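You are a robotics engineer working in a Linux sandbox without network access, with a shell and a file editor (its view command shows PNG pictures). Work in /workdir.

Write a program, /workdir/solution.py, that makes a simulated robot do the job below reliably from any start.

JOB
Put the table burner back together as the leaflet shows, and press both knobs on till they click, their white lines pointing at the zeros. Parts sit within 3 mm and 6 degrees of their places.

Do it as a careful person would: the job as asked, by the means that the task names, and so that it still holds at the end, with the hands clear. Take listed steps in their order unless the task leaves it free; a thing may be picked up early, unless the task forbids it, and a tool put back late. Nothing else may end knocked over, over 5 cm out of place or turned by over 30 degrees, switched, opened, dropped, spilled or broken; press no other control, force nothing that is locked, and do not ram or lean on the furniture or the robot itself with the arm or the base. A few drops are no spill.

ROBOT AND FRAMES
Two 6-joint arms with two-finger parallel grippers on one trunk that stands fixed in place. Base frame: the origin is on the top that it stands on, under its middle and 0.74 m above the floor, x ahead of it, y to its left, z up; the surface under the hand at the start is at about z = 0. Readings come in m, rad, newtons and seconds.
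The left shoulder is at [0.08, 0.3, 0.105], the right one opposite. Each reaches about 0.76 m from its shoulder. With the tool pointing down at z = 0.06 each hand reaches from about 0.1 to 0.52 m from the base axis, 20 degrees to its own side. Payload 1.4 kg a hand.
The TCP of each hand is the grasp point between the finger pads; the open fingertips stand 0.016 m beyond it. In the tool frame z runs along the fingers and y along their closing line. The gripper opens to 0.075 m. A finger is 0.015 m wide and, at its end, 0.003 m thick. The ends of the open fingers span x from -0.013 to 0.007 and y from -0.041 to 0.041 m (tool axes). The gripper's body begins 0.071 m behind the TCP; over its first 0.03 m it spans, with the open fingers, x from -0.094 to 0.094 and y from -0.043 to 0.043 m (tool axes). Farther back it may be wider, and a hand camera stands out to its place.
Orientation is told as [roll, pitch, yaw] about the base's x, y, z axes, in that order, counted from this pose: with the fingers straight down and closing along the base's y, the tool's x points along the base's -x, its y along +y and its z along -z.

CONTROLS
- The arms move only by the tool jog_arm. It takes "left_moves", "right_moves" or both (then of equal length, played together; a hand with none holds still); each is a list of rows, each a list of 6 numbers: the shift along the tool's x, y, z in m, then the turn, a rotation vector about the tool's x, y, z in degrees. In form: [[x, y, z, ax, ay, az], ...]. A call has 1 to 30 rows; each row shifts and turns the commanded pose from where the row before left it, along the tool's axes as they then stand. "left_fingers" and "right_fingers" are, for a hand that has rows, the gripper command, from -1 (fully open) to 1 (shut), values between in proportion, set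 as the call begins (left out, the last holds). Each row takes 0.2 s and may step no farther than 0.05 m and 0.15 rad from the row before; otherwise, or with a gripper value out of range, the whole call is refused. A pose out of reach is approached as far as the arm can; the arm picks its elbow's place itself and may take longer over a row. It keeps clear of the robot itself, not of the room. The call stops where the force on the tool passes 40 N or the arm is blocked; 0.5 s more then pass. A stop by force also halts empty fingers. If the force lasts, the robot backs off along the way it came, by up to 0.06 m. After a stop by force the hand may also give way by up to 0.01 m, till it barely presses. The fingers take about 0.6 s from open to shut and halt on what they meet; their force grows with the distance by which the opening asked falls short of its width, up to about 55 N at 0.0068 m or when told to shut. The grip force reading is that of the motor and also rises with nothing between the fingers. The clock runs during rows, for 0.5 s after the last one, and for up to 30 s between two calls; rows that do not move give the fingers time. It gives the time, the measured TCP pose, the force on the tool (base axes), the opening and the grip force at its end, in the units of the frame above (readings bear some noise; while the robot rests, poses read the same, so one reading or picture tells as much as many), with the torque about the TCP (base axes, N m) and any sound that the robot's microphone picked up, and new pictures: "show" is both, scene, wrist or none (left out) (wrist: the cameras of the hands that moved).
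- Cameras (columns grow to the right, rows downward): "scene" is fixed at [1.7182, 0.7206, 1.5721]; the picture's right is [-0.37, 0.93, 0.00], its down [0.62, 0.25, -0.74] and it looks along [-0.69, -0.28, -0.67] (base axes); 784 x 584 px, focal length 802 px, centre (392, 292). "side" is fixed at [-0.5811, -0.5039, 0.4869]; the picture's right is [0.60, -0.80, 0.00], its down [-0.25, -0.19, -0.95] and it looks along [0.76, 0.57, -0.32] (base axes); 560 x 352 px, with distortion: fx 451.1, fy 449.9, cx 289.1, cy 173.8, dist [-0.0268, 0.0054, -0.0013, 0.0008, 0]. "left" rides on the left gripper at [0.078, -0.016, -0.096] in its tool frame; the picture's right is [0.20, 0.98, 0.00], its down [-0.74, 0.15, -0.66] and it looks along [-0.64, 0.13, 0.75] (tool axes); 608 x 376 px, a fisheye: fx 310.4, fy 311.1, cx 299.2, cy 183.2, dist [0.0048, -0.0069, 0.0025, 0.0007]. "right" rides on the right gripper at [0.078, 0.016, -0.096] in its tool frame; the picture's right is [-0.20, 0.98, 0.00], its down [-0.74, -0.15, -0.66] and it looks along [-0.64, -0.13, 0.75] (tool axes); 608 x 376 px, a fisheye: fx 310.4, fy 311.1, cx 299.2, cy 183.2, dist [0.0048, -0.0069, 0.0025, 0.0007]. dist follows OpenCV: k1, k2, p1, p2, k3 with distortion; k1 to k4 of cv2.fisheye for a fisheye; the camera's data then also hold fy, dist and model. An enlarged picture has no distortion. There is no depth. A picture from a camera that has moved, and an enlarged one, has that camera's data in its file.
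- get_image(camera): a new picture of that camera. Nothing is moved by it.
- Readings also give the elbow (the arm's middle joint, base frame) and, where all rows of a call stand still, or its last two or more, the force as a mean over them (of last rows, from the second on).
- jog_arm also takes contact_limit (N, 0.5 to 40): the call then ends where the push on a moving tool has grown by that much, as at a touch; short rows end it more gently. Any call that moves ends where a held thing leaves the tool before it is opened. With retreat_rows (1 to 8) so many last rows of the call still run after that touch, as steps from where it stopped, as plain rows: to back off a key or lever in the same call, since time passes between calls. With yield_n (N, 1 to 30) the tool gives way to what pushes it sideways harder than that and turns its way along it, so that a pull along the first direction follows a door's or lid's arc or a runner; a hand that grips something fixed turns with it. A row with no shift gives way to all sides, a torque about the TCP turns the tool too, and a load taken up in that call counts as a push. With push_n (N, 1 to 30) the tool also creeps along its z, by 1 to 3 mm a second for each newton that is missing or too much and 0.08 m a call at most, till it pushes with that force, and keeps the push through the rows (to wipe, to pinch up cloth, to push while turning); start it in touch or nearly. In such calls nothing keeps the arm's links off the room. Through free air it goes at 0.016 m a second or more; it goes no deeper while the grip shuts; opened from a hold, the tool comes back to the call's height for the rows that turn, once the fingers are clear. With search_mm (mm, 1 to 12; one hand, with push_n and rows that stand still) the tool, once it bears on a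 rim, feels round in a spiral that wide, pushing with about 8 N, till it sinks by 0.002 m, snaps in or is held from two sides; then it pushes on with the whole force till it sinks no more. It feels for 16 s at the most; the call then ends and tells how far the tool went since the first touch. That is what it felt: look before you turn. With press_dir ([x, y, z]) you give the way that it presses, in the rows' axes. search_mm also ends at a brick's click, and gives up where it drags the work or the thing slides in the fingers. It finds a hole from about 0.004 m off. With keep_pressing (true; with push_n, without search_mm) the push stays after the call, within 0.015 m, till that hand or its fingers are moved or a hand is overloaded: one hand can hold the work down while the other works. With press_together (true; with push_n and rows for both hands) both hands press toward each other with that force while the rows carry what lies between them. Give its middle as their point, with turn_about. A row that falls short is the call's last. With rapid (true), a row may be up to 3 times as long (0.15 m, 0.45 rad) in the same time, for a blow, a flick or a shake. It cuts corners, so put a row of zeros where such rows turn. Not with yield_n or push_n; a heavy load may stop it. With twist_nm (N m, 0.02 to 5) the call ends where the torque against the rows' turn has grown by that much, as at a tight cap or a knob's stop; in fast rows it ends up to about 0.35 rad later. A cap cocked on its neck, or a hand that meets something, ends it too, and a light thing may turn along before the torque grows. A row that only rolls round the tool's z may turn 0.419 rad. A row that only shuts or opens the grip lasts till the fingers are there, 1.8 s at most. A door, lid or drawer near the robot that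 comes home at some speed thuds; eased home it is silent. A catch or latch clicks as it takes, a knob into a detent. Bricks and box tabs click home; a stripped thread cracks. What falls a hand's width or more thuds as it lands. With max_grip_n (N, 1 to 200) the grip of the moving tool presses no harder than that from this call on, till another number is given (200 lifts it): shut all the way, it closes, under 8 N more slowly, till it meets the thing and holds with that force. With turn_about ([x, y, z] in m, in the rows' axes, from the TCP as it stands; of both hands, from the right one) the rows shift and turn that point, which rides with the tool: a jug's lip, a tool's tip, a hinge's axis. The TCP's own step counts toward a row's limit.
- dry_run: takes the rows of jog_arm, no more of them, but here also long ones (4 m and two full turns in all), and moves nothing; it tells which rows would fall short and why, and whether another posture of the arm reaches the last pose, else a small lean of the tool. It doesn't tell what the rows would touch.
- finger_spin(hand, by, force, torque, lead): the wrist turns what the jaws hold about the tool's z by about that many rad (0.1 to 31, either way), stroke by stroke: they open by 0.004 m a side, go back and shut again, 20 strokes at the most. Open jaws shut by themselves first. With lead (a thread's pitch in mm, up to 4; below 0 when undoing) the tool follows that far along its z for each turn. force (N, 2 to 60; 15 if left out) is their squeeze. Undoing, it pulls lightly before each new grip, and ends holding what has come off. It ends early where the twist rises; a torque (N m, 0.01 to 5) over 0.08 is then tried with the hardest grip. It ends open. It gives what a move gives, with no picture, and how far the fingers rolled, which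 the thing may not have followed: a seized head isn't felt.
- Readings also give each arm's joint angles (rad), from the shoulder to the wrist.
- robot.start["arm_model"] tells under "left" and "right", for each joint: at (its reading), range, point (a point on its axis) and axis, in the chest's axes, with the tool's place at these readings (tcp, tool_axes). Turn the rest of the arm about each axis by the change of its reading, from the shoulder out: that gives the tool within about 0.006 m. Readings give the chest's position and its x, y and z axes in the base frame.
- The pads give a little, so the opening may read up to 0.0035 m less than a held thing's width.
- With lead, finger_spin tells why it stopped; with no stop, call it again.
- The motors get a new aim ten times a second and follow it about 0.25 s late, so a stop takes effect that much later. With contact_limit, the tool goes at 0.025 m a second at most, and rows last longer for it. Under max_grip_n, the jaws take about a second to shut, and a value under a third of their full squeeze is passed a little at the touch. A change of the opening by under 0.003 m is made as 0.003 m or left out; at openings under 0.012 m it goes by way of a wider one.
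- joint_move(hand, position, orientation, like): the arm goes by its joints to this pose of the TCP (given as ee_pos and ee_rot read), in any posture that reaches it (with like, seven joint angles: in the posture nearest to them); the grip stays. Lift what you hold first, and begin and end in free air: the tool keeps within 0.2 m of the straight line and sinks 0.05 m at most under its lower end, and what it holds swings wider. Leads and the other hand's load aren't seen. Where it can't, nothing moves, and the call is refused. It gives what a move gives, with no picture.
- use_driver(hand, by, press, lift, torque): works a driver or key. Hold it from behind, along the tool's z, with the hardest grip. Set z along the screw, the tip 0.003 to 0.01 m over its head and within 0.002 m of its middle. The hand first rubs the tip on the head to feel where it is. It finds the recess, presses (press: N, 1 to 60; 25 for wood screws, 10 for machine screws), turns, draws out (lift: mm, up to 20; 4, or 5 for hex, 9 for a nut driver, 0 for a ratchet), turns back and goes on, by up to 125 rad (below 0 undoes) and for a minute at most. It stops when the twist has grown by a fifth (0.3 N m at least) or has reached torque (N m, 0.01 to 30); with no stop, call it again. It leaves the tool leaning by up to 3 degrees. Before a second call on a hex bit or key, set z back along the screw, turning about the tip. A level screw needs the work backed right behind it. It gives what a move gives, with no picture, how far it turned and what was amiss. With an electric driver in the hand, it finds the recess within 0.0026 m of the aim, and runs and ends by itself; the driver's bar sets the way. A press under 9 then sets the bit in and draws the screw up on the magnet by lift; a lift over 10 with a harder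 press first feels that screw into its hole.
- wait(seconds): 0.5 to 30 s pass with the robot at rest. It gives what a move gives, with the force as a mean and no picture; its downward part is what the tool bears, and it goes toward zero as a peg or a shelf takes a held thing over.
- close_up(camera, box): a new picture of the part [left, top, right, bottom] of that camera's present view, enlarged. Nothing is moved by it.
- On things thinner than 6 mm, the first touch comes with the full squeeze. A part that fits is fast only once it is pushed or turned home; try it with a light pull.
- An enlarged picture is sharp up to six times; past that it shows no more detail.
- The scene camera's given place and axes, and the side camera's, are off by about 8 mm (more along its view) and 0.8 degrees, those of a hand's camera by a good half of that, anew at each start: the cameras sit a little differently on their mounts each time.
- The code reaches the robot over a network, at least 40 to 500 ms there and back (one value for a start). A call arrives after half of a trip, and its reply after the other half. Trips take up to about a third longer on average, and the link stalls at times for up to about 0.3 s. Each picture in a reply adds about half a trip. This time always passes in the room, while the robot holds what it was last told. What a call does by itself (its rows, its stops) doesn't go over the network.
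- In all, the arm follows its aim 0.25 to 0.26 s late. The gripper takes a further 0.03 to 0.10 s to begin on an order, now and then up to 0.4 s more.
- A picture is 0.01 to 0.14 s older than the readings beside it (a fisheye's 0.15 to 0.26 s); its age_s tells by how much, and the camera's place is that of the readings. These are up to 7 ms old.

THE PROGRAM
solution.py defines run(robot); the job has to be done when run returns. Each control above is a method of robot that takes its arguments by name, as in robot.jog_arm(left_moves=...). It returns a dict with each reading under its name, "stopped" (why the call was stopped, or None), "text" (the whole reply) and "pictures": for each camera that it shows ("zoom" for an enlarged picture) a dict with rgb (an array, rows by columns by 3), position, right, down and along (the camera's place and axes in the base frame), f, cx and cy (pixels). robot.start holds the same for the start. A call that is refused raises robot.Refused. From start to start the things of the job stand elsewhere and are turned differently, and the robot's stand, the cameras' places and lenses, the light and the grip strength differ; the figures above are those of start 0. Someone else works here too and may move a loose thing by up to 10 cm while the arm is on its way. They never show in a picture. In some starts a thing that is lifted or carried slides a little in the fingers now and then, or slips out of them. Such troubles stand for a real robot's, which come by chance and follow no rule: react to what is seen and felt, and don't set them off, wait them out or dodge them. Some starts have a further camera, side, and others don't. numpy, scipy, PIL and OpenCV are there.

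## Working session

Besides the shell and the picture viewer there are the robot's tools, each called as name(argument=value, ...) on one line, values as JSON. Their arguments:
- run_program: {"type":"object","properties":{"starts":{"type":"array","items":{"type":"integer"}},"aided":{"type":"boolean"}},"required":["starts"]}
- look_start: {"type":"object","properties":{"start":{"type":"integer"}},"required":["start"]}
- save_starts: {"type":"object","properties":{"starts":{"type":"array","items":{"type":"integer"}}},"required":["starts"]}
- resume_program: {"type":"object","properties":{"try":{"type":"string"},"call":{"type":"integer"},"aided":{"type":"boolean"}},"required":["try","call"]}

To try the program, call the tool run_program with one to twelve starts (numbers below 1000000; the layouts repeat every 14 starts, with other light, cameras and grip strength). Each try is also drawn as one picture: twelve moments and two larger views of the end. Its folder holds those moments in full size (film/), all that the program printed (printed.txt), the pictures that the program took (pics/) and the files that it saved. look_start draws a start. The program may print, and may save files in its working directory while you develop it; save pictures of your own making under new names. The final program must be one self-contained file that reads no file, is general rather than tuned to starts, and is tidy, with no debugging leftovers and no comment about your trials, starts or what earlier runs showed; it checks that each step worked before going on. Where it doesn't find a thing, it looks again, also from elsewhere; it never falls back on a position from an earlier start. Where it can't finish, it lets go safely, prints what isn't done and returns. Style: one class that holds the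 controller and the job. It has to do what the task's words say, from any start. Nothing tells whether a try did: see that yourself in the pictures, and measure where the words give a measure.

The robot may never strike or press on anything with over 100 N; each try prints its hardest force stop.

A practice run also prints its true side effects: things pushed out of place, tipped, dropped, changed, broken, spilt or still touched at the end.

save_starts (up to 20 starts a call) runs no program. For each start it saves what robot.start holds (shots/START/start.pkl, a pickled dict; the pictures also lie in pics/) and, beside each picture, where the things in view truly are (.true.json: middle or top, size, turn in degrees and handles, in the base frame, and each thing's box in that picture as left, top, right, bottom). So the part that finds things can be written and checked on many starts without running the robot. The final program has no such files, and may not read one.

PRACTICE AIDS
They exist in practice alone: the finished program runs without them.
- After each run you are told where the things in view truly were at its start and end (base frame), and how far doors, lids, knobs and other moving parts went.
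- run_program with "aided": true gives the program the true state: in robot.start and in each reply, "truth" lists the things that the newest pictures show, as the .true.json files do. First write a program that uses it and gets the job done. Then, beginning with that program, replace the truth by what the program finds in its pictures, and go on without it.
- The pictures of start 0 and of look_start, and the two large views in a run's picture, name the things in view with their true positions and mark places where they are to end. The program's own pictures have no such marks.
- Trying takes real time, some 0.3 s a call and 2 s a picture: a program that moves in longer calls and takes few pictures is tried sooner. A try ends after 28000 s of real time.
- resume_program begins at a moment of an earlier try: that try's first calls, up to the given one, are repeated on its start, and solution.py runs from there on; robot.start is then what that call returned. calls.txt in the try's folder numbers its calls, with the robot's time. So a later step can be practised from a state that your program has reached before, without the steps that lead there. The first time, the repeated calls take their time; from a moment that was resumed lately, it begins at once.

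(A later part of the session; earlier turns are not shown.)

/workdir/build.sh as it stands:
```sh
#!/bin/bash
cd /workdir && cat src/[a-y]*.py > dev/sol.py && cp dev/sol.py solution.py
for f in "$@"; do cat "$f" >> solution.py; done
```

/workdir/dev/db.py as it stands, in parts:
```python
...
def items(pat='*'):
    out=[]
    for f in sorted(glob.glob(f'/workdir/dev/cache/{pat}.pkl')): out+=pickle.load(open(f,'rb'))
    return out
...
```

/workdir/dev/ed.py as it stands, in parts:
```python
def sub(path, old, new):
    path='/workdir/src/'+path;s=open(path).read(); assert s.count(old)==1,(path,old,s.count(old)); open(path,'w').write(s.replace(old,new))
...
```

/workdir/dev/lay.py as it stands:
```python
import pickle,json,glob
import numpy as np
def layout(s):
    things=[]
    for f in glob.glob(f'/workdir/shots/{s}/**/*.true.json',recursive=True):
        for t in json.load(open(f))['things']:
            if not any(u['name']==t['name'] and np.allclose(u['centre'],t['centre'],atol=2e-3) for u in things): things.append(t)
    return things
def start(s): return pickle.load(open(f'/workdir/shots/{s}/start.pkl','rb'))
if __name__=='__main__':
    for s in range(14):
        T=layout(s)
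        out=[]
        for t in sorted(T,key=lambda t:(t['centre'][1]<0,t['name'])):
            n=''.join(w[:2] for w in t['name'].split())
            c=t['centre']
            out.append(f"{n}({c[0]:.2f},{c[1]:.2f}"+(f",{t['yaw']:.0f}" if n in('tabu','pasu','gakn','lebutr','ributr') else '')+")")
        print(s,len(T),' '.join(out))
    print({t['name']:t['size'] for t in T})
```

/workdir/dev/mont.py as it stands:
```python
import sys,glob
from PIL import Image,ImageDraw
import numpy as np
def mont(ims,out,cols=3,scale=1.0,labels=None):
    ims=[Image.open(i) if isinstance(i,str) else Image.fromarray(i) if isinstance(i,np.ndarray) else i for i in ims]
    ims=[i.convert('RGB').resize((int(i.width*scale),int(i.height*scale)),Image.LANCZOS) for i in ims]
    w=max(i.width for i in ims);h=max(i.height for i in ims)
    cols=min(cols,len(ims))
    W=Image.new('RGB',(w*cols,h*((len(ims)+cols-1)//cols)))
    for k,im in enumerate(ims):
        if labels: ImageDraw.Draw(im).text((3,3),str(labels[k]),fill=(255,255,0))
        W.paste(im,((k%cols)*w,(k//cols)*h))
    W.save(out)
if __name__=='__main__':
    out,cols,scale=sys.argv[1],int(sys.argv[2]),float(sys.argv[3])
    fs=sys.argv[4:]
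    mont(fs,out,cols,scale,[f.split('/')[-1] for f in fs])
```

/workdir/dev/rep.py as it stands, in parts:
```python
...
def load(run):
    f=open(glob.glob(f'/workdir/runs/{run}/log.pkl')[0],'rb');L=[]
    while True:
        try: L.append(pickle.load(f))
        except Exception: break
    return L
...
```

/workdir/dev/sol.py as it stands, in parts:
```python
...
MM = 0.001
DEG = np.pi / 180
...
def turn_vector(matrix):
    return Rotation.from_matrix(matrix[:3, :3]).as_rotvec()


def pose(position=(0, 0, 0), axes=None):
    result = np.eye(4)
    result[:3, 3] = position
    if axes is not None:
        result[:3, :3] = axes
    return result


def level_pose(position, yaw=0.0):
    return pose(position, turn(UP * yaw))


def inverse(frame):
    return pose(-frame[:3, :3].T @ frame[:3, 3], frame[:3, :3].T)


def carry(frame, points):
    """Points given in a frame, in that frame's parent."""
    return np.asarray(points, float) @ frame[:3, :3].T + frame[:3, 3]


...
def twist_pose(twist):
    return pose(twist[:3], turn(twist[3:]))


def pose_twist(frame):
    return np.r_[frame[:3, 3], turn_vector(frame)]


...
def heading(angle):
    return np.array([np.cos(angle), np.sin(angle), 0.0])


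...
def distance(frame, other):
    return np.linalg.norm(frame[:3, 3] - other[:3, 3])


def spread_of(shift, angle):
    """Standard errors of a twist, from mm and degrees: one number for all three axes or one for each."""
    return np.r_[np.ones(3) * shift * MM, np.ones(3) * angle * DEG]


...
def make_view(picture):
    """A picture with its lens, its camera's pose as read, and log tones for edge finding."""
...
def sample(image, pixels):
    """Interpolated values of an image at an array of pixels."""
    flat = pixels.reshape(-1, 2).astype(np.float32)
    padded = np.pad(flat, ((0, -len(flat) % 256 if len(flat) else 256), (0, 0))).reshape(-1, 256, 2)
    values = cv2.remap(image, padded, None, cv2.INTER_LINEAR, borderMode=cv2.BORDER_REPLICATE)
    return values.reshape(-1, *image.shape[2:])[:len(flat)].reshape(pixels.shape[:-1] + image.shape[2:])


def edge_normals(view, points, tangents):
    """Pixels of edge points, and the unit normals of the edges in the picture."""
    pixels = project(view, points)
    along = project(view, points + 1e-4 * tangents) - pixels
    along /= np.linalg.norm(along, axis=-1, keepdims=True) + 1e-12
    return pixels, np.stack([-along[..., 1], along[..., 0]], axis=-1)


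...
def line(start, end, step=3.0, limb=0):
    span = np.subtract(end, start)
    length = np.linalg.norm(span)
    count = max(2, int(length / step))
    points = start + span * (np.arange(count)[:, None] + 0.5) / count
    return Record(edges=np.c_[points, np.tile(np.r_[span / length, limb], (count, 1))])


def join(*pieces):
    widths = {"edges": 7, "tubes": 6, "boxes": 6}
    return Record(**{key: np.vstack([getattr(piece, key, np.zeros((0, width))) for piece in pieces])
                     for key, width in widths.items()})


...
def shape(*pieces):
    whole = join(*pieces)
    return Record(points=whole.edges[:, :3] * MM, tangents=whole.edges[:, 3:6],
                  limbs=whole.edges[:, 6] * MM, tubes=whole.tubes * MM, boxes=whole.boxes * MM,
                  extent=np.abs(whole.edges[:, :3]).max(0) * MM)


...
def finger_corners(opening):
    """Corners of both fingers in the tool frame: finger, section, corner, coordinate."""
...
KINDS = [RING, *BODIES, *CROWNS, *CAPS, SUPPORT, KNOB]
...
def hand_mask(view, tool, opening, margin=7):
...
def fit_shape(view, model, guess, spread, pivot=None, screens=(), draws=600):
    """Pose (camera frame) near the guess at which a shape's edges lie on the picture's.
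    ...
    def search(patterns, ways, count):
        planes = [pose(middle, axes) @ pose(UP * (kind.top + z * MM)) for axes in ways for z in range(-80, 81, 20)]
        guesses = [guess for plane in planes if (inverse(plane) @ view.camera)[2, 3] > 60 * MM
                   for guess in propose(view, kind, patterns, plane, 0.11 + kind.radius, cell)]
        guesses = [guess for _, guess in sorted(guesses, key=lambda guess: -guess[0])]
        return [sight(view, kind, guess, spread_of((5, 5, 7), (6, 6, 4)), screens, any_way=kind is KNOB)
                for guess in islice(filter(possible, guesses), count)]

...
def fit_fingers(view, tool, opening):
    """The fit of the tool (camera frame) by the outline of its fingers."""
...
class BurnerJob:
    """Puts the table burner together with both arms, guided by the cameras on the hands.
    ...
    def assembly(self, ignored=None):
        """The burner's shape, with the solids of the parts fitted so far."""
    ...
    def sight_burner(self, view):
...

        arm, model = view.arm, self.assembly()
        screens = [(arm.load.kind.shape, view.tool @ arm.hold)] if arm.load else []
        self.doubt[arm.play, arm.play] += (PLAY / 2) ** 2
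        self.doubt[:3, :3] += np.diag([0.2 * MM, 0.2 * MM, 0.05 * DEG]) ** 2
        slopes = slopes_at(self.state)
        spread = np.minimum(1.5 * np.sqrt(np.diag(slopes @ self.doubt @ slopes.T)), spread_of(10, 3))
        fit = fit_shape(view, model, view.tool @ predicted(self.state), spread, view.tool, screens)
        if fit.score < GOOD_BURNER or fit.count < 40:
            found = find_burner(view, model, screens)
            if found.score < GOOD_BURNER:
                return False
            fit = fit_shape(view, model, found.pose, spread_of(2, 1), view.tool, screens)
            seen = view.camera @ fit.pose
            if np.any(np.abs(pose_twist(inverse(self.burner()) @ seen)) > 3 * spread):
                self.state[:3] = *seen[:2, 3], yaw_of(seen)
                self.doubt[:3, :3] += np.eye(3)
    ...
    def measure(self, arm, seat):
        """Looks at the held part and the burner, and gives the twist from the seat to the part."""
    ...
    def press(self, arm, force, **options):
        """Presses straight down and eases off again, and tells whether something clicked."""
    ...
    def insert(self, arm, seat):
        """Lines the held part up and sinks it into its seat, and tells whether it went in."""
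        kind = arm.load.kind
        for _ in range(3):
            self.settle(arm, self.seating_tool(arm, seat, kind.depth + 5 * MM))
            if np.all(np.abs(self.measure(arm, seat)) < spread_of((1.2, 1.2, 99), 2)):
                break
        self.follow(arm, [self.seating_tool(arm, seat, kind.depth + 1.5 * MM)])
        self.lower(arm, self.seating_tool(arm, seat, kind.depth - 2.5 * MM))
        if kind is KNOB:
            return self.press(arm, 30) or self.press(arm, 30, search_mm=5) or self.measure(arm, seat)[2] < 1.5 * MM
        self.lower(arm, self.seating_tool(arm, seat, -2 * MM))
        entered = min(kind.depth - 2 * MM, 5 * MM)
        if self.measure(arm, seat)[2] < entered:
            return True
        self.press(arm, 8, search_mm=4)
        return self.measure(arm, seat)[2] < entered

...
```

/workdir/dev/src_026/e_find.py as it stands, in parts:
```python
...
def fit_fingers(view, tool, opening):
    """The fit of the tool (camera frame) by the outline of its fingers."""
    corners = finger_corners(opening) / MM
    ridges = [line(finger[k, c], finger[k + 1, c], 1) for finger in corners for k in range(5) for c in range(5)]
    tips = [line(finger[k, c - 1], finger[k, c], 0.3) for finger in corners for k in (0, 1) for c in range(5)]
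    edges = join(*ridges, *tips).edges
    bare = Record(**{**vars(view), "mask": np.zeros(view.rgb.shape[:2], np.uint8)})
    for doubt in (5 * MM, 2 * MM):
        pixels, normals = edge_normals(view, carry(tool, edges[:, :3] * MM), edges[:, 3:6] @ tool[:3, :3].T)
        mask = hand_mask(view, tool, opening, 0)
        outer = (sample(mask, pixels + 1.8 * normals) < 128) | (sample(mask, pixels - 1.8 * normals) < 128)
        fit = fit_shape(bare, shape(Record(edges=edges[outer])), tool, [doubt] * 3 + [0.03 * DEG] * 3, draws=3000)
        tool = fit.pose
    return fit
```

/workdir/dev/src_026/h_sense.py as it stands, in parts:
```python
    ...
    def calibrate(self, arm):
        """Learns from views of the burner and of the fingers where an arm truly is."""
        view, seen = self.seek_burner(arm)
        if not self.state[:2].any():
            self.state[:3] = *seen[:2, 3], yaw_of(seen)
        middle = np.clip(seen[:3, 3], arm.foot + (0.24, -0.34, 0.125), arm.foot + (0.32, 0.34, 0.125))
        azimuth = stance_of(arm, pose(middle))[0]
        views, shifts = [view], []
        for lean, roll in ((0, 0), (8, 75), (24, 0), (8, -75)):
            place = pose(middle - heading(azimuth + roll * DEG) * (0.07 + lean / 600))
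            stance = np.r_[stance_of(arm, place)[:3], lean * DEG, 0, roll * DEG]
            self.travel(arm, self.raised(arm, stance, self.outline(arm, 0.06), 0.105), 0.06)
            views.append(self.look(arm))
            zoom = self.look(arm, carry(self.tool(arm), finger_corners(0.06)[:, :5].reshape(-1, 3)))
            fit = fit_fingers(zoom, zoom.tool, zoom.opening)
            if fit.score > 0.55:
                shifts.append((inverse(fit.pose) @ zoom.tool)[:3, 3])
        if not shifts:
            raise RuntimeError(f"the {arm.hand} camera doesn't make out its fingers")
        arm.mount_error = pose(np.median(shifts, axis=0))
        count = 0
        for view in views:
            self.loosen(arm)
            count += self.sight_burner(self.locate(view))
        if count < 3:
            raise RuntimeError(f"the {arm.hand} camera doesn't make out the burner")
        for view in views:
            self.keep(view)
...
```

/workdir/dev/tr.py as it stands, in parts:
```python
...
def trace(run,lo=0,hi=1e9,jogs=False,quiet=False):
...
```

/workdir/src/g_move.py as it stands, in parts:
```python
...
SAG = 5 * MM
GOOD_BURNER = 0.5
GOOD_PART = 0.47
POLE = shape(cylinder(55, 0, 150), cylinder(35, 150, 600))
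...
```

```bash
cd /workdir/dev && export OMP_NUM_THREADS=1 OPENBLAS_NUM_THREADS=1 && cat > t21.py <<'EOF'
"""finger fits on the calibration zooms of all plain runs"""
from rep import *
import lay,json,sys,os,sol
job=BurnerJob(Record(start=lay.start(134)))
def zooms(run):
    fs=sorted(glob.glob(f'/workdir/runs/{run}/pics/*.png'));out={'left':[],'right':[]}
    for a,b in zip(fs,fs[1:]):
        h=a.split('_')[-1][:-4]
        if b.endswith('zoom.png') and h in out and int(os.path.basename(b)[:3])==int(os.path.basename(a)[:3])+1 and len(out[h])<4: out[h].append(b)
    return out
def view(f,arm):
    v=make_view(dict(json.load(open(f[:-3]+'json')),rgb=cv2.imread(f)[...,::-1].copy()));v.tool=inverse(arm.mount);return v
if __name__=='__main__':
  for run in sys.argv[1:]:
    z=zooms(run)
    for arm in job.arms:
        res=[]
        for f in z[arm.hand]:
            v=view(f,arm);fit=fit_fingers(v,v.tool,.06);res.append(np.r_[fit.score,(inverse(fit.pose)@v.tool)[:3,3]/MM])
        if res: res=np.array(res);print(run,arm.hand[0],res[:,0],np.median(res[:,1:],0).round(1),np.ptp(res[:,1:],axis=0).max().round(1))
EOF
python t21.py $(ls ../runs | grep -E '^(015|019|026)_')
```

```text
015_start100 l [0.8  0.79 0.77 0.8 ] [2.2 1.9 2.9] 0.1
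015_start100 r [0.8  0.81 0.78 0.8 ] [ 2.4  3.5 -1.3] 0.0
015_start101 r [0.77 0.75 0.76 0.77] [-7.2 -4.2 12.7] 0.0
015_start102 l [0.79 0.78 0.79 0.78] [-7.8  2.3  3.8] 0.1
015_start102 r [0.77 0.75 0.75 0.77] [-6.5  1.6  8.2] 0.1
015_start103 l [0.55 0.53 0.56 0.55] [-4.  -3.9  3.4] 0.2
015_start103 r [0.67 0.64 0.68 0.68] [-7.7  0.7  6.5] 0.1
015_start104 l [0.79 0.8  0.77 0.79] [-8.6  0.2  2.3] 0.1
015_start104 r [0.73 0.72 0.7  0.73] [-3.1 -3.6  1. ] 0.2
015_start105 l [0.77 0.75 0.77 0.76] [-10.    4.8   6.9] 0.1
015_start105 r [0.84 0.83 0.8  0.81] [5.5 5.  0. ] 0.0
015_start106 l [0.79 0.79 0.78 0.8 ] [ 3.5 -1.2 -0.3] 0.1
015_start106 r [0.8  0.78 0.79 0.79] [ 5.1 -1.1 -5.3] 0.1
015_start107 l [0.75 0.77 0.78 0.78] [ 4.1  3.1 -1.3] 0.3
015_start107 r [0.75 0.75 0.74 0.76] [ 0.4  1.8 -7.3] 0.2
015_start108 l [0.76 0.77 0.75 0.83] [ 1.7 -5.4 -4.4] 0.2
015_start108 r [0.8  0.75 0.8  0.8 ] [6.  3.4 0.1] 0.2
015_start109 l [0.79 0.8  0.77 0.78] [-0.3  2.7 -0.7] 0.1
015_start109 r [0.71 0.71 0.7  0.72] [-4.5  3.   0.7] 0.1
015_start110 l [0.82 0.82 0.8  0.82] [ 1.6  3.3 -6.8] 0.1
015_start110 r [0.8  0.8  0.78 0.79] [-5.5  5.6  7.6] 0.1
015_start111 l [0.8  0.79 0.77 0.8 ] [-1.6  4.2  4.1] 0.1
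015_start111 r [0.75 0.77 0.74 0.77] [-3.8 -4.6  5.1] 0.2
019_start112 l [0.71 0.76 0.74 0.76] [ 2.5 -6.2 -6.3] 0.3
019_start112 r [0.78 0.77 0.77 0.77] [ 1.9 -0.6  6.5] 0.1
019_start113 l [0.58 0.57 0.59 0.54] [2.6 0.2 4.2] 0.2
019_start113 r [0.62 0.62 0.61 0.61] [-2.3  2.4  2.3] 0.1
019_start114 l [0.8  0.79 0.78 0.79] [-5.   4.8 -0.2] 0.1
019_start114 r [0.78 0.79 0.77 0.77] [ 3.6  0.2 -2.6] 0.1
019_start115 l [0.8  0.79 0.79 0.8 ] [ 2.  -6.1 -5.1] 0.1
019_start115 r [0.75 0.73 0.75 0.76] [ 7.7  1.4 -4.7] 0.2
019_start116 l [0.74 0.73 0.72 0.72] [ 2.5  5.  -0.5] 0.1
019_start116 r [0.78 0.79 0.77 0.79] [-1.   6.2 -0.3] 0.0
019_start117 l [0.76 0.75 0.72 0.76] [ 3.4 -3.7 -1.8] 0.0
019_start117 r [0.81 0.77 0.81 0.82] [ 8.4 -0.9 -8.5] 0.1
019_start118 l [0.76 0.76 0.76 0.74] [ 0.2 -0.4 -0.8] 0.1
019_start118 r [0.77 0.74 0.77 0.76] [-0.9 -1.9  5.1] 0.0
019_start119 l [0.77 0.75 0.77 0.76] [-7.  -1.8  5.3] 0.2
019_start119 r [0.8  0.8  0.79 0.8 ] [ 5.4  0.6 -4.2] 0.1
019_start120 l [0.8  0.8  0.79 0.8 ] [-6.3 -1.2  3. ] 0.0
019_start120 r [0.68 0.68 0.67 0.69] [ 0.3 -2.6  3.5] 0.0
019_start121 l [0.69 0.66 0.75 0.72] [-7.8  1.6  9.6] 0.2
019_start121 r [0.8  0.67 0.75 0.79] [ 3.8 -2.5 -1.3] 0.1
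019_start122 l [0.81 0.78 0.79 0.82] [-3.9 -1.  -1.7] 0.1
019_start122 r [0.76 0.68 0.74 0.75] [11.3 -1.6 -4.4] 0.1
019_start123 l [0.79 0.8  0.77 0.78] [-1.3 -4.3  0.9] 0.1
019_start123 r [0.78 0.78 0.78 0.78] [ 3.2 -3.8  1.5] 0.2
026_start124 l [0.81 0.81 0.8  0.81] [ 6.   0.6 -6.5] 0.1
026_start124 r [0.74 0.73 0.74 0.74] [ 1.4 -2.9  2.7] 0.0
026_start125 l [0.59 0.6  0.59 0.58] [ 3.2  3.7 -3.3] 0.1
026_start125 r [0.77 0.76 0.75 0.79] [-0.2 -2.9  1. ] 0.1
026_start126 l [0.78 0.73 0.77 0.78] [-4.1  5.1 -1.2] 0.1
026_start126 r [0.8  0.8  0.78 0.81] [-0.7  0.7 -2.6] 0.1
026_start127 l [0.71 0.7  0.68 0.68] [ 5.   1.9 -8.2] 0.3
026_start127 r [0.75 0.77 0.73 0.78] [-3.8  4.2  4.6] 0.0
026_start128 l [0.75 0.74 0.74 0.75] [ 3.6  0.9 -1.9] 0.1
026_start128 r [0.78 0.8  0.77 0.77] [ 2.7  4.8 -2. ] 0.1
026_start129 r [0.76 0.73 0.76 0.76] [ 3.8 -0.1  1.1] 0.1
026_start130 l [0.8 0.8 0.8] [-0.2 -2.1  0.2] 0.0
026_start130 r [0.78 0.77 0.76 0.79] [ 0.   6.5 -6.1] 0.1
026_start131 l [0.66 0.63 0.65 0.64] [-2.5 -2.9  8.8] 0.1
026_start131 r [0.77 0.75 0.74 0.8 ] [ 5.5  3.2 -0.5] 0.1
026_start132 l [0.73 0.73 0.67 0.75] [-0.6 -2.9  3.7] 0.2
026_start132 r [0.72 0.7  0.72 0.72] [ 0.5 -3.8 -0.8] 0.1
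026_start133 l [0.79 0.79 0.8  0.78] [ 1.6 -0.7 -1.5] 0.1
026_start133 r [0.81 0.81 0.79 0.81] [-7.   3.7  3.6] 0.0
026_start134 l [0.49 0.47 0.51 0.49] [-3.3  0.  12.4] 0.4
026_start135 l [0.76 0.77 0.78 0.79] [ 6.2  4.8 -3. ] 0.2
026_start135 r [0.8  0.79 0.76] [-2.4  0.6  3.5] 0.1
```

```bash
cd /workdir/dev && export OMP_NUM_THREADS=1 OPENBLAS_NUM_THREADS=1 && cat > t22.py <<'EOF'
from t21 import *
def ff(view, tool, opening,rot):
    corners = finger_corners(opening) / MM
    ridges = [line(finger[k, c], finger[k + 1, c], 1) for finger in corners for k in range(5) for c in range(5)]
    tips = [line(finger[k, c - 1], finger[k, c], 0.3) for finger in corners for k in (0, 1) for c in range(5)]
    edges = join(*ridges, *tips).edges
    bare = Record(**{**vars(view), "mask": np.zeros(view.rgb.shape[:2], np.uint8)})
    for doubt in (6, 2):
        pixels, normals = edge_normals(view, carry(tool, edges[:, :3] * MM), edges[:, 3:6] @ tool[:3, :3].T)
        mask = hand_mask(view, tool, opening, 0)
        outer = (sample(mask, pixels + 1.8 * normals) < 128) | (sample(mask, pixels - 1.8 * normals) < 128)
        fit = fit_shape(bare, shape(Record(edges=edges[outer])), tool, spread_of(doubt,rot), pose(tool[:3,3]), draws=3000)
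        tool = fit.pose
    return fit
A={}
for run in sys.argv[1:]:
    z=zooms(run)
    for arm in job.arms:
        if not z[arm.hand]: continue
        vs=[view(f,arm) for f in z[arm.hand][:2]];s=''
        for rot in((.03,.03,.03),(.03,.03,.5),(.5,.5,.5)):
            res=[]
            for v in vs:
                fit=ff(v,v.tool,.06,rot);res.append(np.r_[fit.score,(fit.pose-v.tool)[:3,3]/MM,turn_vector(fit.pose@inverse(v.tool))/DEG])
            m=np.mean(res,0);A.setdefault((arm.hand,rot),[]).append(m);s+=f' | {m[0]:.2f} {m[1:].round(1)}'
        if A[arm.hand,(.03,.03,.03)][-1][0]<.71: print(run[-3:],arm.hand[0],s)
for k,v in A.items(): print(k,np.mean(v,0),np.std(v,0),np.min(v,0)[0])
for h in('left','right'): d=np.array(A[h,(.5,.5,.5)])-A[h,(.03,.03,.03)];print(h,d.mean(0),d.std(0),abs(d).max(0))
EOF
python t22.py $(ls ../runs | grep -E '^(015|019|026)_')
```

```text
103 l  | 0.54 [ 4.7 -0.1 -4.6  0.   0.   0.1] | 0.78 [ 4.7 -0.8 -5.2 -0.   0.   1. ] | 0.80 [ 4.6 -0.7 -5.  -0.3  0.2  0.8]
103 r  | 0.66 [-2.2 -1.3 -9.7 -0.   0.   0.1] | 0.73 [-2.2 -1.2 -9.6  0.   0.   0.5] | 0.76 [-2.4 -1.2 -9.9  0.2  0.7  0.4]
109 r  | 0.71 [-3.9 -2.4 -2.9 -0.  -0.  -0.1] | 0.78 [-3.9 -2.5 -3.1 -0.  -0.  -0.4] | 0.80 [-3.9 -2.4 -3.  -0.5  0.2 -0.3]
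113 l  | 0.57 [-0.7  4.7 -1.5  0.   0.   0.1] | 0.80 [-0.6  4.3 -2.  -0.   0.   0.8] | 0.82 [-0.7  4.3 -1.9 -0.3  0.2  0.7]
113 r  | 0.62 [-2.9  0.1 -2.9  0.  -0.  -0.1] | 0.73 [-2.9 -0.2 -3.2 -0.  -0.  -0.7] | 0.81 [-2.7 -0.1 -3.  -0.5 -0.6 -0.5]
120 r  | 0.68 [ 2.6  2.2 -2.8  0.   0.   0.1] | 0.72 [ 2.7  2.1 -2.8 -0.   0.   0.4] | 0.80 [ 2.4  2.1 -2.9 -0.8  1.1  0.4]
121 l  | 0.68 [  0.    0.2 -12.4  -0.    0.    0.1] | 0.71 [  0.1   0.3 -12.4  -0.   -0.    0.3] | 0.74 [  0.3   0.3 -12.5  -0.4  -0.8   0.3]
125 l  | 0.59 [-4.3 -0.4  4.   0.   0.   0.1] | 0.80 [-4.2 -0.7  3.7 -0.   0.   0.8] | 0.80 [-4.2 -0.7  3.7 -0.1  0.1  0.7]
127 l  | 0.70 [-2.8 -2.   9.  -0.   0.   0.1] | 0.76 [-2.8 -2.   8.9  0.  -0.   0.4] | 0.79 [-2.6 -2.1  8.8  0.5 -0.3  0.6]
131 l  | 0.65 [ 3.4  4.4 -7.9 -0.   0.   0.1] | 0.79 [ 3.4  4.2 -8.2 -0.   0.   0.6] | 0.81 [ 3.4  4.3 -8.1 -0.4 -0.   0.5]
134 l  | 0.48 [  0.6   5.5 -11.3   0.    0.    0.1] | 0.76 [  0.7   5.2 -12.2  -0.   -0.    0.9] | 0.78 [  0.7   5.2 -12.1  -0.4  -0.2   0.9]
('left', (0.03, 0.03, 0.03)) [ 0.74 -0.07 -0.24 -0.79 -0.    0.    0.03] [0.08 3.32 2.68 5.89 0.02 0.02 0.06] 0.48013261971209575
('left', (0.03, 0.03, 0.5)) [ 0.79 -0.05 -0.29 -0.88 -0.   -0.    0.16] [0.02 3.32 2.63 5.95 0.02 0.01 0.34] 0.7086615191831744
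('left', (0.5, 0.5, 0.5)) [ 0.8  -0.02 -0.28 -0.9  -0.05 -0.14  0.18] [0.02 3.29 2.64 5.94 0.32 0.3  0.33] 0.7399584113760311
('right', (0.03, 0.03, 0.03)) [ 0.76 -0.48  1.04 -0.05 -0.    0.01 -0.  ] [0.04 3.3  2.4  6.1  0.02 0.02 0.06] 0.6214124569009839
('right', (0.03, 0.03, 0.5)) [ 0.78 -0.48  1.05 -0.06 -0.    0.01  0.01] [0.03 3.31 2.4  6.11 0.01 0.01 0.26] 0.7233736672387879
('right', (0.5, 0.5, 0.5)) [ 0.8  -0.56  1.07 -0.11 -0.09  0.29 -0.04] [0.02 3.26 2.38 6.1  0.3  0.33 0.23] 0.7491327098947843
left [ 0.06  0.06 -0.04 -0.11 -0.05 -0.14  0.16] [0.08 0.1  0.15 0.18 0.31 0.29 0.28] [0.3  0.24 0.57 0.75 0.69 0.87 0.87]
right [ 0.04 -0.08  0.03 -0.06 -0.08  0.29 -0.04] [0.04 0.09 0.09 0.09 0.29 0.32 0.17] [0.18 0.35 0.22 0.25 0.77 1.15 0.39]
```

```bash
cd /workdir/dev && export OMP_NUM_THREADS=1 OPENBLAS_NUM_THREADS=1 && cat > e1.py <<'EOF'
from ed import *
sub('e_find.py','for doubt in (5 * MM, 2 * MM):','for spread in (spread_of((5, 5, 9), 0.5), spread_of(2, 0.3)):')
sub('e_find.py','tool, [doubt] * 3 + [0.03 * DEG] * 3, draws=3000)','tool, spread, pose(tool[:3, 3]), draws=3000)')
sub('h_sense.py','views, shifts = [view], []','views, twists = [view], []')
sub('h_sense.py','shifts.append((inverse(fit.pose) @ zoom.tool)[:3, 3])','twists.append(pose_twist(inverse(zoom.mount @ fit.pose)))')
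sub('h_sense.py','if not shifts:','if not twists:')
sub('h_sense.py','pose(np.median(shifts, axis=0))','twist_pose(np.median(twists, axis=0))')
EOF
PYTHONPATH=. python e1.py && ../build.sh && cat > t23.py <<'EOF'
from t21 import *
rng=np.random.default_rng(1);n=bad=0;S=[]
for run in sys.argv[1:]:
    z=zooms(run)
    for arm in job.arms:
        for f in z[arm.hand]:
            v=view(f,arm);ref=fit_fingers(v,v.tool,.06);S.append(ref.score)
            for k in range(2):
                e=rng.normal(size=6)*spread_of((3,3,6),.35)*1.8
                fit=fit_fingers(v,twist_pose(e)@ref.pose,.06);d=pose_twist(inverse(ref.pose)@fit.pose)/U;n+=1
                if fit.score<.55 or abs(d[:3]).max()>.6: bad+=1;print(run[-3:],arm.hand[0],(e/U).round(1),round(fit.score,2),d.round(1))
print(n,bad,np.min(S),np.mean(S))
EOF
python t23.py $(ls ../runs | grep -E '^(015|019|026)_') | tail -30; cd ..; ./build.sh dev/w_log.py dev/w_run.py
```

```text
101 r [  8.2  -8.2 -26.6   0.4   1.6  -0.6] 0.36 [  6.5   3.8 -11.2  -1.3  -0.   -0.6]
107 r [-19.2 -10.8  -5.8   0.2  -0.4  -0.6] 0.15 [  2.  -12.6   3.3   0.4   0.4  -0.1]
109 l [ 8.4 -2.1 40.5 -0.  -0.3  0.4] 0.36 [-36.2  23.1  59.6  -1.4   0.5   2.1]
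119 l [ 11.4   7.3 -18.8   0.5   0.3   0.4] 0.48 [ 4.8  0.7 -8.3 -0.5  0.1  0. ]
120 l [-14.6   8.9  -5.1  -0.9   0.4  -0.9] 0.46 [-3.9  0.2 -5.1 -0.4 -1.6  0.7]
123 r [-14.5   2.5 -29.7  -0.5   0.6  -1.1] 0.44 [  7.4  -1.9 -11.2  -0.2  -1.1  -0.7]
123 r [ 14.6   4.9 -26.5  -0.8   0.2   0. ] 0.36 [ 10.    6.2 -15.9   0.2  -1.4   0.9]
124 l [-14.9   1.4 -21.5  -0.    0.8  -0.6] 0.46 [ 3.6 -2.6 -5.8 -0.5 -0.6 -0.9]
128 l [-1.6 12.6  4.  -0.3 -1.2  0.2] 0.45 [-2.7  0.8 -5.1  1.  -1.5  1.9]
135 r [ 4.1  0.2 40.2  0.4 -0.5 -0. ] 0.43 [-8.7  1.9 13.8  0.   0.8  0.5]
548 10 0.688465672510169 0.8001369984327538
```

run_program(starts=[127,134], aided=true)

```text
start 127: the program ran to its end; ended at 830 s after 409 calls; force stops 0; side effects: none; picture: runs/028_start127/film.png
truly, at the start (base frame, m): table burner middle [0.309, 0.059, 0.033], turned -165.0 degrees; drip ring middle [0.269, 0.406, 0.011], turned -88.0 degrees; large burner body middle [0.466, 0.287, 0.022], turned -88.0 degrees; large flame crown middle [0.41, -0.247, 0.012], turned -86.0 degrees; large burner cap middle [0.298, 0.28, 0.011], turned -88.0 degrees; pan support middle [0.426, 0.408, 0.031], turned -88.0 degrees; drip ring middle [0.313, -0.382, 0.011], turned -86.0 degrees; small burner body middle [0.494, -0.24, 0.022], turned -86.0 degrees; small flame crown middle [0.381, 0.284, 0.012], turned -88.0 degrees; small burner cap middle [0.327, -0.253, 0.011], turned -86.0 degrees; pan support middle [0.469, -0.365, 0.031], turned -86.0 degrees; gas knob middle [0.231, 0.3, 0.016], turned -53.0 degrees; gas knob middle [0.144, -0.249, 0.012], turned 127.0 degrees; right burner tray middle [0.391, -0.324, 0.007], turned -86.0 degrees; left burner tray middle [0.353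, 0.357, 0.007], turned -88.0 degrees; burner leaflet middle [0.645, 0.05, 0.133], turned -90.0 degrees
truly, at the end (base frame, m): table burner middle [0.309, 0.059, 0.033], turned -165.0 degrees; drip ring middle [0.242, 0.013, 0.057], turned 103.0 degrees; large burner body middle [0.392, 0.052, 0.052], turned 91.0 degrees; large flame crown middle [0.392, 0.052, 0.073], turned -28.0 degrees; large burner cap middle [0.391, 0.053, 0.082], turned -43.0 degrees; pan support middle [0.391, 0.052, 0.071], turned -165.0 degrees; drip ring middle [0.391, 0.051, 0.057], turned 45.0 degrees; small burner body middle [0.24, 0.012, 0.052], turned -25.0 degrees; small flame crown middle [0.239, 0.012, 0.073], turned 16.0 degrees; small burner cap middle [0.239, 0.012, 0.082], turned 154.0 degrees; pan support middle [0.24, 0.011, 0.071], turned 15.0 degrees; gas knob middle [0.213, 0.117, 0.065], turned -165.0 degrees; gas knob middle [0.364, 0.157, 0.065], turned -164.0 degrees; red staff t-shirt middle [0.188, -0.587, 0.044], its own corners (two of the hem, then the upper outer ends) [[0.179, -0.493, 0.005], [0.207, -0.597, 0.002], [0.058, -0.506, 0.012], [0.247, -0.517, 0.001]], the middle of its top edge [0.155, -0.698, 0.005], 12% lying open; left burner tray middle [0.353, 0.357, 0.007], turned -88.0 degrees; right burner tray middle [0.391, -0.324, 0.007], turned -86.0 degrees
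409 The burner is put together.

start 134: the program ran to its end; ended at 701 s after 423 calls; force stops 0; side effects: none; picture: runs/028_start134/film.png
truly, at the start (base frame, m): table burner middle [0.289, 0.068, 0.033], turned -165.0 degrees; drip ring middle [0.282, 0.452, 0.011], turned -97.0 degrees; large burner body middle [0.457, 0.303, 0.022], turned -97.0 degrees; large flame crown middle [0.376, -0.225, 0.012], turned -89.0 degrees; large burner cap middle [0.291, 0.323, 0.011], turned -97.0 degrees; pan support middle [0.437, 0.428, 0.031], turned -97.0 degrees; drip ring middle [0.271, -0.354, 0.011], turned -89.0 degrees; small burner body middle [0.461, -0.224, 0.022], turned -89.0 degrees; small flame crown middle [0.373, 0.313, 0.012], turned -97.0 degrees; small burner cap middle [0.293, -0.226, 0.011], turned -89.0 degrees; pan support middle [0.428, -0.347, 0.031], turned -89.0 degrees; gas knob middle [0.227, 0.353, 0.016], turned -62.0 degrees; gas knob middle [0.233, -0.237, 0.016], turned -151.0 degrees; right burner tray middle [0.352, -0.301, 0.007], turned -89.0 degrees; left burner tray middle [0.357, 0.39, 0.007], turned -97.0 degrees; burner leaflet middle [0.645, 0.05, 0.133], turned -90.0 degrees
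truly, at the end (base frame, m): table burner middle [0.289, 0.068, 0.033], turned -165.0 degrees; drip ring middle [0.37, 0.06, 0.057], turned 109.0 degrees; large burner body middle [0.372, 0.061, 0.052], turned -142.0 degrees; large flame crown middle [0.372, 0.06, 0.073], turned -28.0 degrees; large burner cap middle [0.371, 0.059, 0.082], turned -160.0 degrees; pan support middle [0.372, 0.06, 0.071], turned -165.0 degrees; drip ring middle [0.219, 0.021, 0.057], turned -148.0 degrees; small burner body middle [0.22, 0.021, 0.052], turned 121.0 degrees; small flame crown middle [0.22, 0.021, 0.073], turned 8.0 degrees; small burner cap middle [0.221, 0.021, 0.082], turned 167.0 degrees; pan support middle [0.22, 0.021, 0.071], turned 15.0 degrees; gas knob middle [0.344, 0.165, 0.065], turned -166.0 degrees; gas knob middle [0.193, 0.125, 0.065], turned -165.0 degrees; red staff t-shirt middle [0.188, -0.587, 0.044], its own corners (two of the hem, then the upper outer ends) [[0.179, -0.493, 0.005], [0.207, -0.597, 0.002], [0.058, -0.506, 0.012], [0.247, -0.517, 0.001]], the middle of its top edge [0.155, -0.698, 0.005], 12% lying open; left burner tray middle [0.357, 0.39, 0.007], turned -97.0 degrees; right burner tray middle [0.352, -0.301, 0.007], turned -89.0 degrees
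423 The burner is put together.
```

```bash
cd /workdir && ./build.sh && cd dev && export OMP_NUM_THREADS=1 OPENBLAS_NUM_THREADS=1 && cat > forces.py <<'EOF'
from rep import *
import sys
for run in sys.argv[1:]:
  L=load(run)
  for i,(n,kw,r) in enumerate(L):
    if n=='jog_arm':
        h='left' if 'left_moves' in kw else 'right';F=np.linalg.norm(r[h+'_contact_force'])
        if F>14: print(run[-3:],i,h,round(F),r[h+'_contact_force'],r[h+'_ee_pos'],{k:v for k,v in kw.items() if k in('push_n','contact_limit','search_mm',h+'_fingers')},r.get('heard'),(r['stopped'] or '')[:50])
EOF
python forces.py 028_start127 028_start134; python odd.py 028_start127 028_start134
python - <<'EOF'
for run in('026_start127','028_start127'):
    L=[l.split() for l in open(f'/workdir/runs/{run}/calls.txt') if l[0].isdigit()]
    t=[float(l[1]) for l in L]
    print(run,' '.join((f"{t[i]-t[i-1]:.1f}" if L[i][3]=='jog_arm' else f"[{L[i][3][0]}{L[i][0]}]") for i in range(len(L)-85,len(L))))
EOF
```

```text
127 373 left 26 [0.8, -1.9, 25.5] [0.2122, 0.1294, 0.0743] {'push_n': 30} snap 
127 397 left 38 [-8.7, 20.6, 30.3] [0.3627, 0.1565, 0.0745] {'push_n': 30} snap 
134 382 left 30 [1.7, -5.4, 29.3] [0.3361, 0.1649, 0.0754] {'push_n': 30} snap 
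134 407 right 27 [-0.1, -0.9, 26.7] [0.1891, 0.1306, 0.0831] {'push_n': 30} snap 
026_start127 6.0 1.4 3.5 1.4 [g324] 4.2 [c326] 1.5 2.4 1.6 3.5 3.8 2.3 [g333] 1.7 1.4 1.4 [g337] 1.7 1.5 [g340] 1.7 1.1 1.4 [g344] 1.9 2.1 [c347] 2.6 3.0 2.4 [g351] 5.1 1.4 [c354] 1.8 1.9 1.6 2.9 5.9 1.6 [c361] 1.7 1.4 1.3 [c365] 1.5 1.3 2.9 2.7 1.6 1.7 [c372] 6.4 5.6 2.4 [g376] 5.4 1.4 [c379] 1.7 2.0 1.6 5.0 5.7 2.2 [c386] 1.9 1.4 [c389] 1.5 1.2 3.8 2.6 1.7 1.7 [c396] 7.8 1.4 [c399] 2.9 1.4 [c402] 5.6 1.4
028_start127 2.0 2.0 [c327] 2.9 5.8 1.4 3.6 1.3 [g333] 3.8 [c335] 1.5 2.4 1.6 3.7 3.8 2.3 [g342] 1.8 1.5 [g345] 1.5 1.4 1.2 [g349] 2.0 2.0 [c352] 2.6 2.9 2.4 [g356] 5.2 1.3 [c359] 1.8 1.8 1.7 2.9 6.5 1.6 [c366] 2.0 1.3 1.4 [c370] 1.5 1.5 2.9 2.6 1.6 1.8 [c377] 5.6 5.6 2.4 [g381] 4.4 [c383] 1.7 1.7 1.7 4.4 5.8 2.2 [c390] 2.1 1.4 1.4 [c394] 1.7 1.4 3.0 2.5 1.6 1.8 [c401] 6.2 1.4 [c404] 2.7 1.5 [c407] 6.6 1.4
```

```bash
cd /workdir && cat > solution.py <<'EOF'
def run(robot):
    print("START", [l for l in robot.start["text"].split("\n") if l.startswith(("left_ee_pos","left_contact","heard","stop"))], robot.start["stopped"])
EOF
cd dev; ls tr/*.txt | wc -l; python - <<'EOF'
import re,glob,numpy as np,collections
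D=collections.defaultdict(list)
for f in sorted(glob.glob('tr/01[3-8]_*.txt')+glob.glob('tr/02*.txt')):
    kind=''
    for l in open(f):
        m=re.search(r'PLAN (.*?) (left|right)',l)
        if m: kind=m[1].split()[-1]
        for k,p in(('aim',r'aim (0\.\d+)'),('load',r'load (0\.\d+)'),('burner',r'burner (?:FAIL )?(0\.\d+)'),('sits',r'(?:True|False) (0\.\d+)')):
            for m in re.finditer(p,l): D[k,kind].append((float(m[1]),f[3:-4]))
for k in sorted(D):
    v=sorted(D[k]);s=[x[0] for x in v];print(k,len(v),np.percentile(s,[2,10,50]).round(2),v[:3])
EOF
```

```text
22
('aim', 'body') 86 [0.52 0.58 0.65] [(0.48, '017_8'), (0.5, '014_37'), (0.53, '017_8')]
('aim', 'cap') 62 [0.61 0.68 0.75] [(0.6, '018_10'), (0.6, '018_10'), (0.63, '018_10')]
('aim', 'crown') 60 [0.6  0.62 0.71] [(0.59, '014_31'), (0.6, '014_31'), (0.6, '018_10')]
('aim', 'knob') 81 [0.58 0.61 0.68] [(0.56, '013_20'), (0.58, '014_31'), (0.58, '014_31')]
('aim', 'ring') 64 [0.61 0.63 0.7 ] [(0.59, '017_1'), (0.61, '014_31'), (0.61, '017_1')]
('aim', 'support') 48 [0.65 0.69 0.74] [(0.65, '014_31'), (0.65, '017_1'), (0.67, '014_31')]
('burner', '') 140 [0.6  0.63 0.7 ] [(0.59, '014_31'), (0.59, '014_37'), (0.59, '017_1')]
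('burner', 'body') 106 [0.56 0.6  0.66] [(0.55, '014_31'), (0.55, '014_40'), (0.56, '017_1')]
('burner', 'cap') 101 [0.56 0.59 0.65] [(0.54, '014_31'), (0.56, '014_31'), (0.56, '020_114')]
('burner', 'crown') 100 [0.58 0.61 0.67] [(0.57, '017_1'), (0.57, '020_114'), (0.58, '014_31')]
('burner', 'knob') 93 [0.54 0.59 0.66] [(0.53, '013_20'), (0.53, '017_6'), (0.54, '013_20')]
('burner', 'ring') 117 [0.59 0.62 0.67] [(0.55, '014_40'), (0.59, '013_20'), (0.59, '014_38')]
('burner', 'support') 102 [0.58 0.63 0.71] [(0.55, '014_31'), (0.56, '018_10'), (0.58, '014_31')]
('load', 'body') 80 [0.57 0.6  0.69] [(0.54, '017_8'), (0.56, '014_37'), (0.57, '017_1')]
('load', 'cap') 77 [0.61 0.67 0.77] [(0.59, '020_114'), (0.6, '013_20'), (0.62, '013_24')]
('load', 'crown') 76 [0.64 0.68 0.76] [(0.62, '017_1'), (0.64, '017_1'), (0.65, '013_20')]
('load', 'knob') 48 [0.66 0.68 0.72] [(0.65, '014_40'), (0.66, '014_31'), (0.66, '014_40')]
('load', 'ring') 89 [0.54 0.61 0.69] [(0.41, '017_8'), (0.53, '014_31'), (0.54, '014_31')]
('load', 'support') 78 [0.61 0.65 0.71] [(0.58, '014_31'), (0.61, '014_31'), (0.61, '014_31')]
('sits', 'body') 26 [0.56 0.57 0.64] [(0.55, '017_1'), (0.56, '018_10'), (0.57, '018_10')]
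('sits', 'cap') 24 [0.63 0.67 0.72] [(0.61, '013_20'), (0.65, '018_10'), (0.67, '017_1')]
('sits', 'crown') 24 [0.65 0.66 0.75] [(0.65, '017_1'), (0.65, '018_10'), (0.66, '013_20')]
('sits', 'knob') 45 [0.6  0.64 0.7 ] [(0.57, '014_31'), (0.6, '013_20'), (0.62, '014_40')]
('sits', 'ring') 28 [0.57 0.64 0.71] [(0.57, '014_31'), (0.57, '017_8'), (0.63, '018_10')]
('sits', 'support') 24 [0.61 0.67 0.72] [(0.6, '014_31'), (0.62, '014_31'), (0.66, '013_20')]
```

resume_program(try="026_start127", call=392, aided=true)

```text
start 127: the program ran to its end; ended at 777 s after 0 calls; force stops 1, the hardest at 42 N; side effects: burner knob small is still touched; picture: runs/029_start127/film.png
truly, at the start (base frame, m): table burner middle [0.309, 0.059, 0.033], turned -165.0 degrees; drip ring middle [0.269, 0.406, 0.011], turned -88.0 degrees; large burner body middle [0.466, 0.287, 0.022], turned -88.0 degrees; large flame crown middle [0.41, -0.247, 0.012], turned -86.0 degrees; large burner cap middle [0.298, 0.28, 0.011], turned -88.0 degrees; pan support middle [0.426, 0.408, 0.031], turned -88.0 degrees; drip ring middle [0.313, -0.382, 0.011], turned -86.0 degrees; small burner body middle [0.494, -0.24, 0.022], turned -86.0 degrees; small flame crown middle [0.381, 0.284, 0.012], turned -88.0 degrees; small burner cap middle [0.327, -0.253, 0.011], turned -86.0 degrees; pan support middle [0.469, -0.365, 0.031], turned -86.0 degrees; gas knob middle [0.231, 0.3, 0.016], turned -53.0 degrees; gas knob middle [0.144, -0.249, 0.012], turned 127.0 degrees; right burner tray middle [0.391, -0.324, 0.007], turned -86.0 degrees; left burner tray middle [0.353, 0.357, 0.007], turned -88.0 degrees; burner leaflet middle [0.645, 0.05, 0.133], turned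 -90.0 degrees
truly, at the end (base frame, m): table burner middle [0.309, 0.059, 0.033], turned -165.0 degrees; drip ring middle [0.391, 0.053, 0.057], turned 132.0 degrees; large burner body middle [0.392, 0.053, 0.052], turned -74.0 degrees; large flame crown middle [0.392, 0.052, 0.073], turned -26.0 degrees; large burner cap middle [0.391, 0.052, 0.082], turned -43.0 degrees; pan support middle [0.392, 0.052, 0.071], turned -165.0 degrees; drip ring middle [0.241, 0.012, 0.057], turned -59.0 degrees; small burner body middle [0.241, 0.012, 0.052], turned -26.0 degrees; small flame crown middle [0.24, 0.013, 0.073], turned 16.0 degrees; small burner cap middle [0.241, 0.012, 0.082], turned 153.0 degrees; pan support middle [0.24, 0.012, 0.071], turned 15.0 degrees; gas knob middle [0.213, 0.117, 0.065], turned -165.0 degrees; gas knob middle [0.364, 0.157, 0.065], turned -164.0 degrees; red staff t-shirt middle [0.188, -0.587, 0.044], its own corners (two of the hem, then the upper outer ends) [[0.179, -0.493, 0.005], [0.207, -0.597, 0.002], [0.058, -0.506, 0.012], [0.247, -0.517, 0.001]], the middle of its top edge [0.155, -0.698, 0.005], 12% lying open; left burner tray middle [0.353, 0.357, 0.007], turned -88.0 degrees; right burner tray middle [0.391, -0.324, 0.007], turned -86.0 degrees
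START ['left_ee_pos: [0.3644, 0.1562, 0.08]', 'left_contact_force: [-0.6, 2.0, 3.9]', 'heard: snap', 'stops so far: 1, the hardest at 42 N', 'stopped in row 10 (left hand): the force on the tool passed its limit at 42 N (the readings are from after the stop); the commanded pose is now the measured one'] stopped in row 10 (left hand): the force on the tool passed its limit at 42 N (the readings are from after the stop); the commanded pose is now the measured one
```

```bash
cd /workdir/dev && export OMP_NUM_THREADS=1 OPENBLAS_NUM_THREADS=1 && cat > e1.py <<'EOF'
from ed import *
sub('j_work.py','''            return self.press(arm, 30) or self.press(arm, 30, search_mm=5) or self.measure(arm, seat)[2] < 1.5 * MM
''','''            clicked = self.press(arm, 20) or self.press(arm, 30) or self.press(arm, 30, search_mm=5)
            return clicked or self.measure(arm, seat)[2] < 1.5 * MM
''')
EOF
PYTHONPATH=. python e1.py && ../build.sh && cat > t24.py <<'EOF'
from tr import *
import sol
N={k.name:k for k in KINDS};rng=np.random.default_rng(0)
job,rec,L=trace(sys.argv[1],quiet=True);J=object.__new__(sol.BurnerJob);W=[];T=[]
for r in rec:
    if r.what!='burner': continue
    J.fitted=[Record(kind=N[k],seat=s) for k,s in r.fitted];model=J.assembly();T.append(r.score)
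    for k in range(5):
        g=r.pose@level_pose(heading(rng.uniform(0,7))*rng.uniform(.008,.1),rng.normal()*.1*(k%2))
        f=fit_shape(r.view,model,g,spread_of(3,.7),r.view.tool)
        if f.count>=40 and distance(f.pose,r.pose)>.005: W.append((round(f.score,2),f.count,round(f.least,2),round(distance(f.pose,r.pose)/MM)))
print(np.sort(T)[:5],len(W),[tuple(map(float,w)) for w in sorted(W)[::-1][:6]])
EOF
(python t24.py 028_start127 & python t24.py 028_start134; wait)
```

```text
[0.51 0.51 0.53 0.54 0.57] 294 [(0.45, 64.0, 0.17, 39.0), (0.37, 340.0, 0.27, 6.0), (0.34, 69.0, 0.08, 20.0), (0.32, 416.0, 0.24, 28.0), (0.32, 223.0, 0.16, 10.0), (0.32, 97.0, 0.1, 65.0)]
[0.51 0.59 0.59 0.6  0.61] 288 [(0.42, 273.0, 0.33, 5.0), (0.37, 241.0, 0.31, 21.0), (0.34, 255.0, 0.26, 22.0), (0.32, 341.0, 0.26, 6.0), (0.32, 235.0, 0.25, 61.0), (0.32, 230.0, 0.2, 72.0)]
```

```bash
cd /workdir && sed -i 's/GOOD_PART/GOOD_FIT/g; s/if fit.score < GOOD_BURNER or/if fit.score < GOOD_FIT or/; s/GOOD_BURNER/GOOD_FIND/g' src/*.py && sed -i 's/^GOOD_FIND = 0.5$/# Least scores for a thing that is found anywhere in a picture, and for one that is fitted near a guess.\nGOOD_FIND = 0.5/' src/g_move.py && ./build.sh && grep -n "GOOD_" solution.py | cut -c1-150 && python -c "import solution" && cp -r src dev/src_030; rm -rf __pycache__
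```

```text
916:GOOD_FIND = 0.5
917:GOOD_FIT = 0.47
1168:        if fit.score < GOOD_FIT or fit.count < 40:
1170:            if found.score < GOOD_FIND:
1194:            if found.score > GOOD_FIND:
1337:                if min(part.score, again.score) > GOOD_FIT and distance(part.pose, again.pose) < 10 * MM:
1355:        if fit.score > GOOD_FIT and right_way_round(view, kind, fit.pose):
1535:        if seen.score < GOOD_FIT:
1623:            if fit.score < GOOD_FIT:
1698:        return seen.score > GOOD_FIT and np.all(np.abs(misfit) < spread_of(2.8, (2.5, 2.5, 5)))
```

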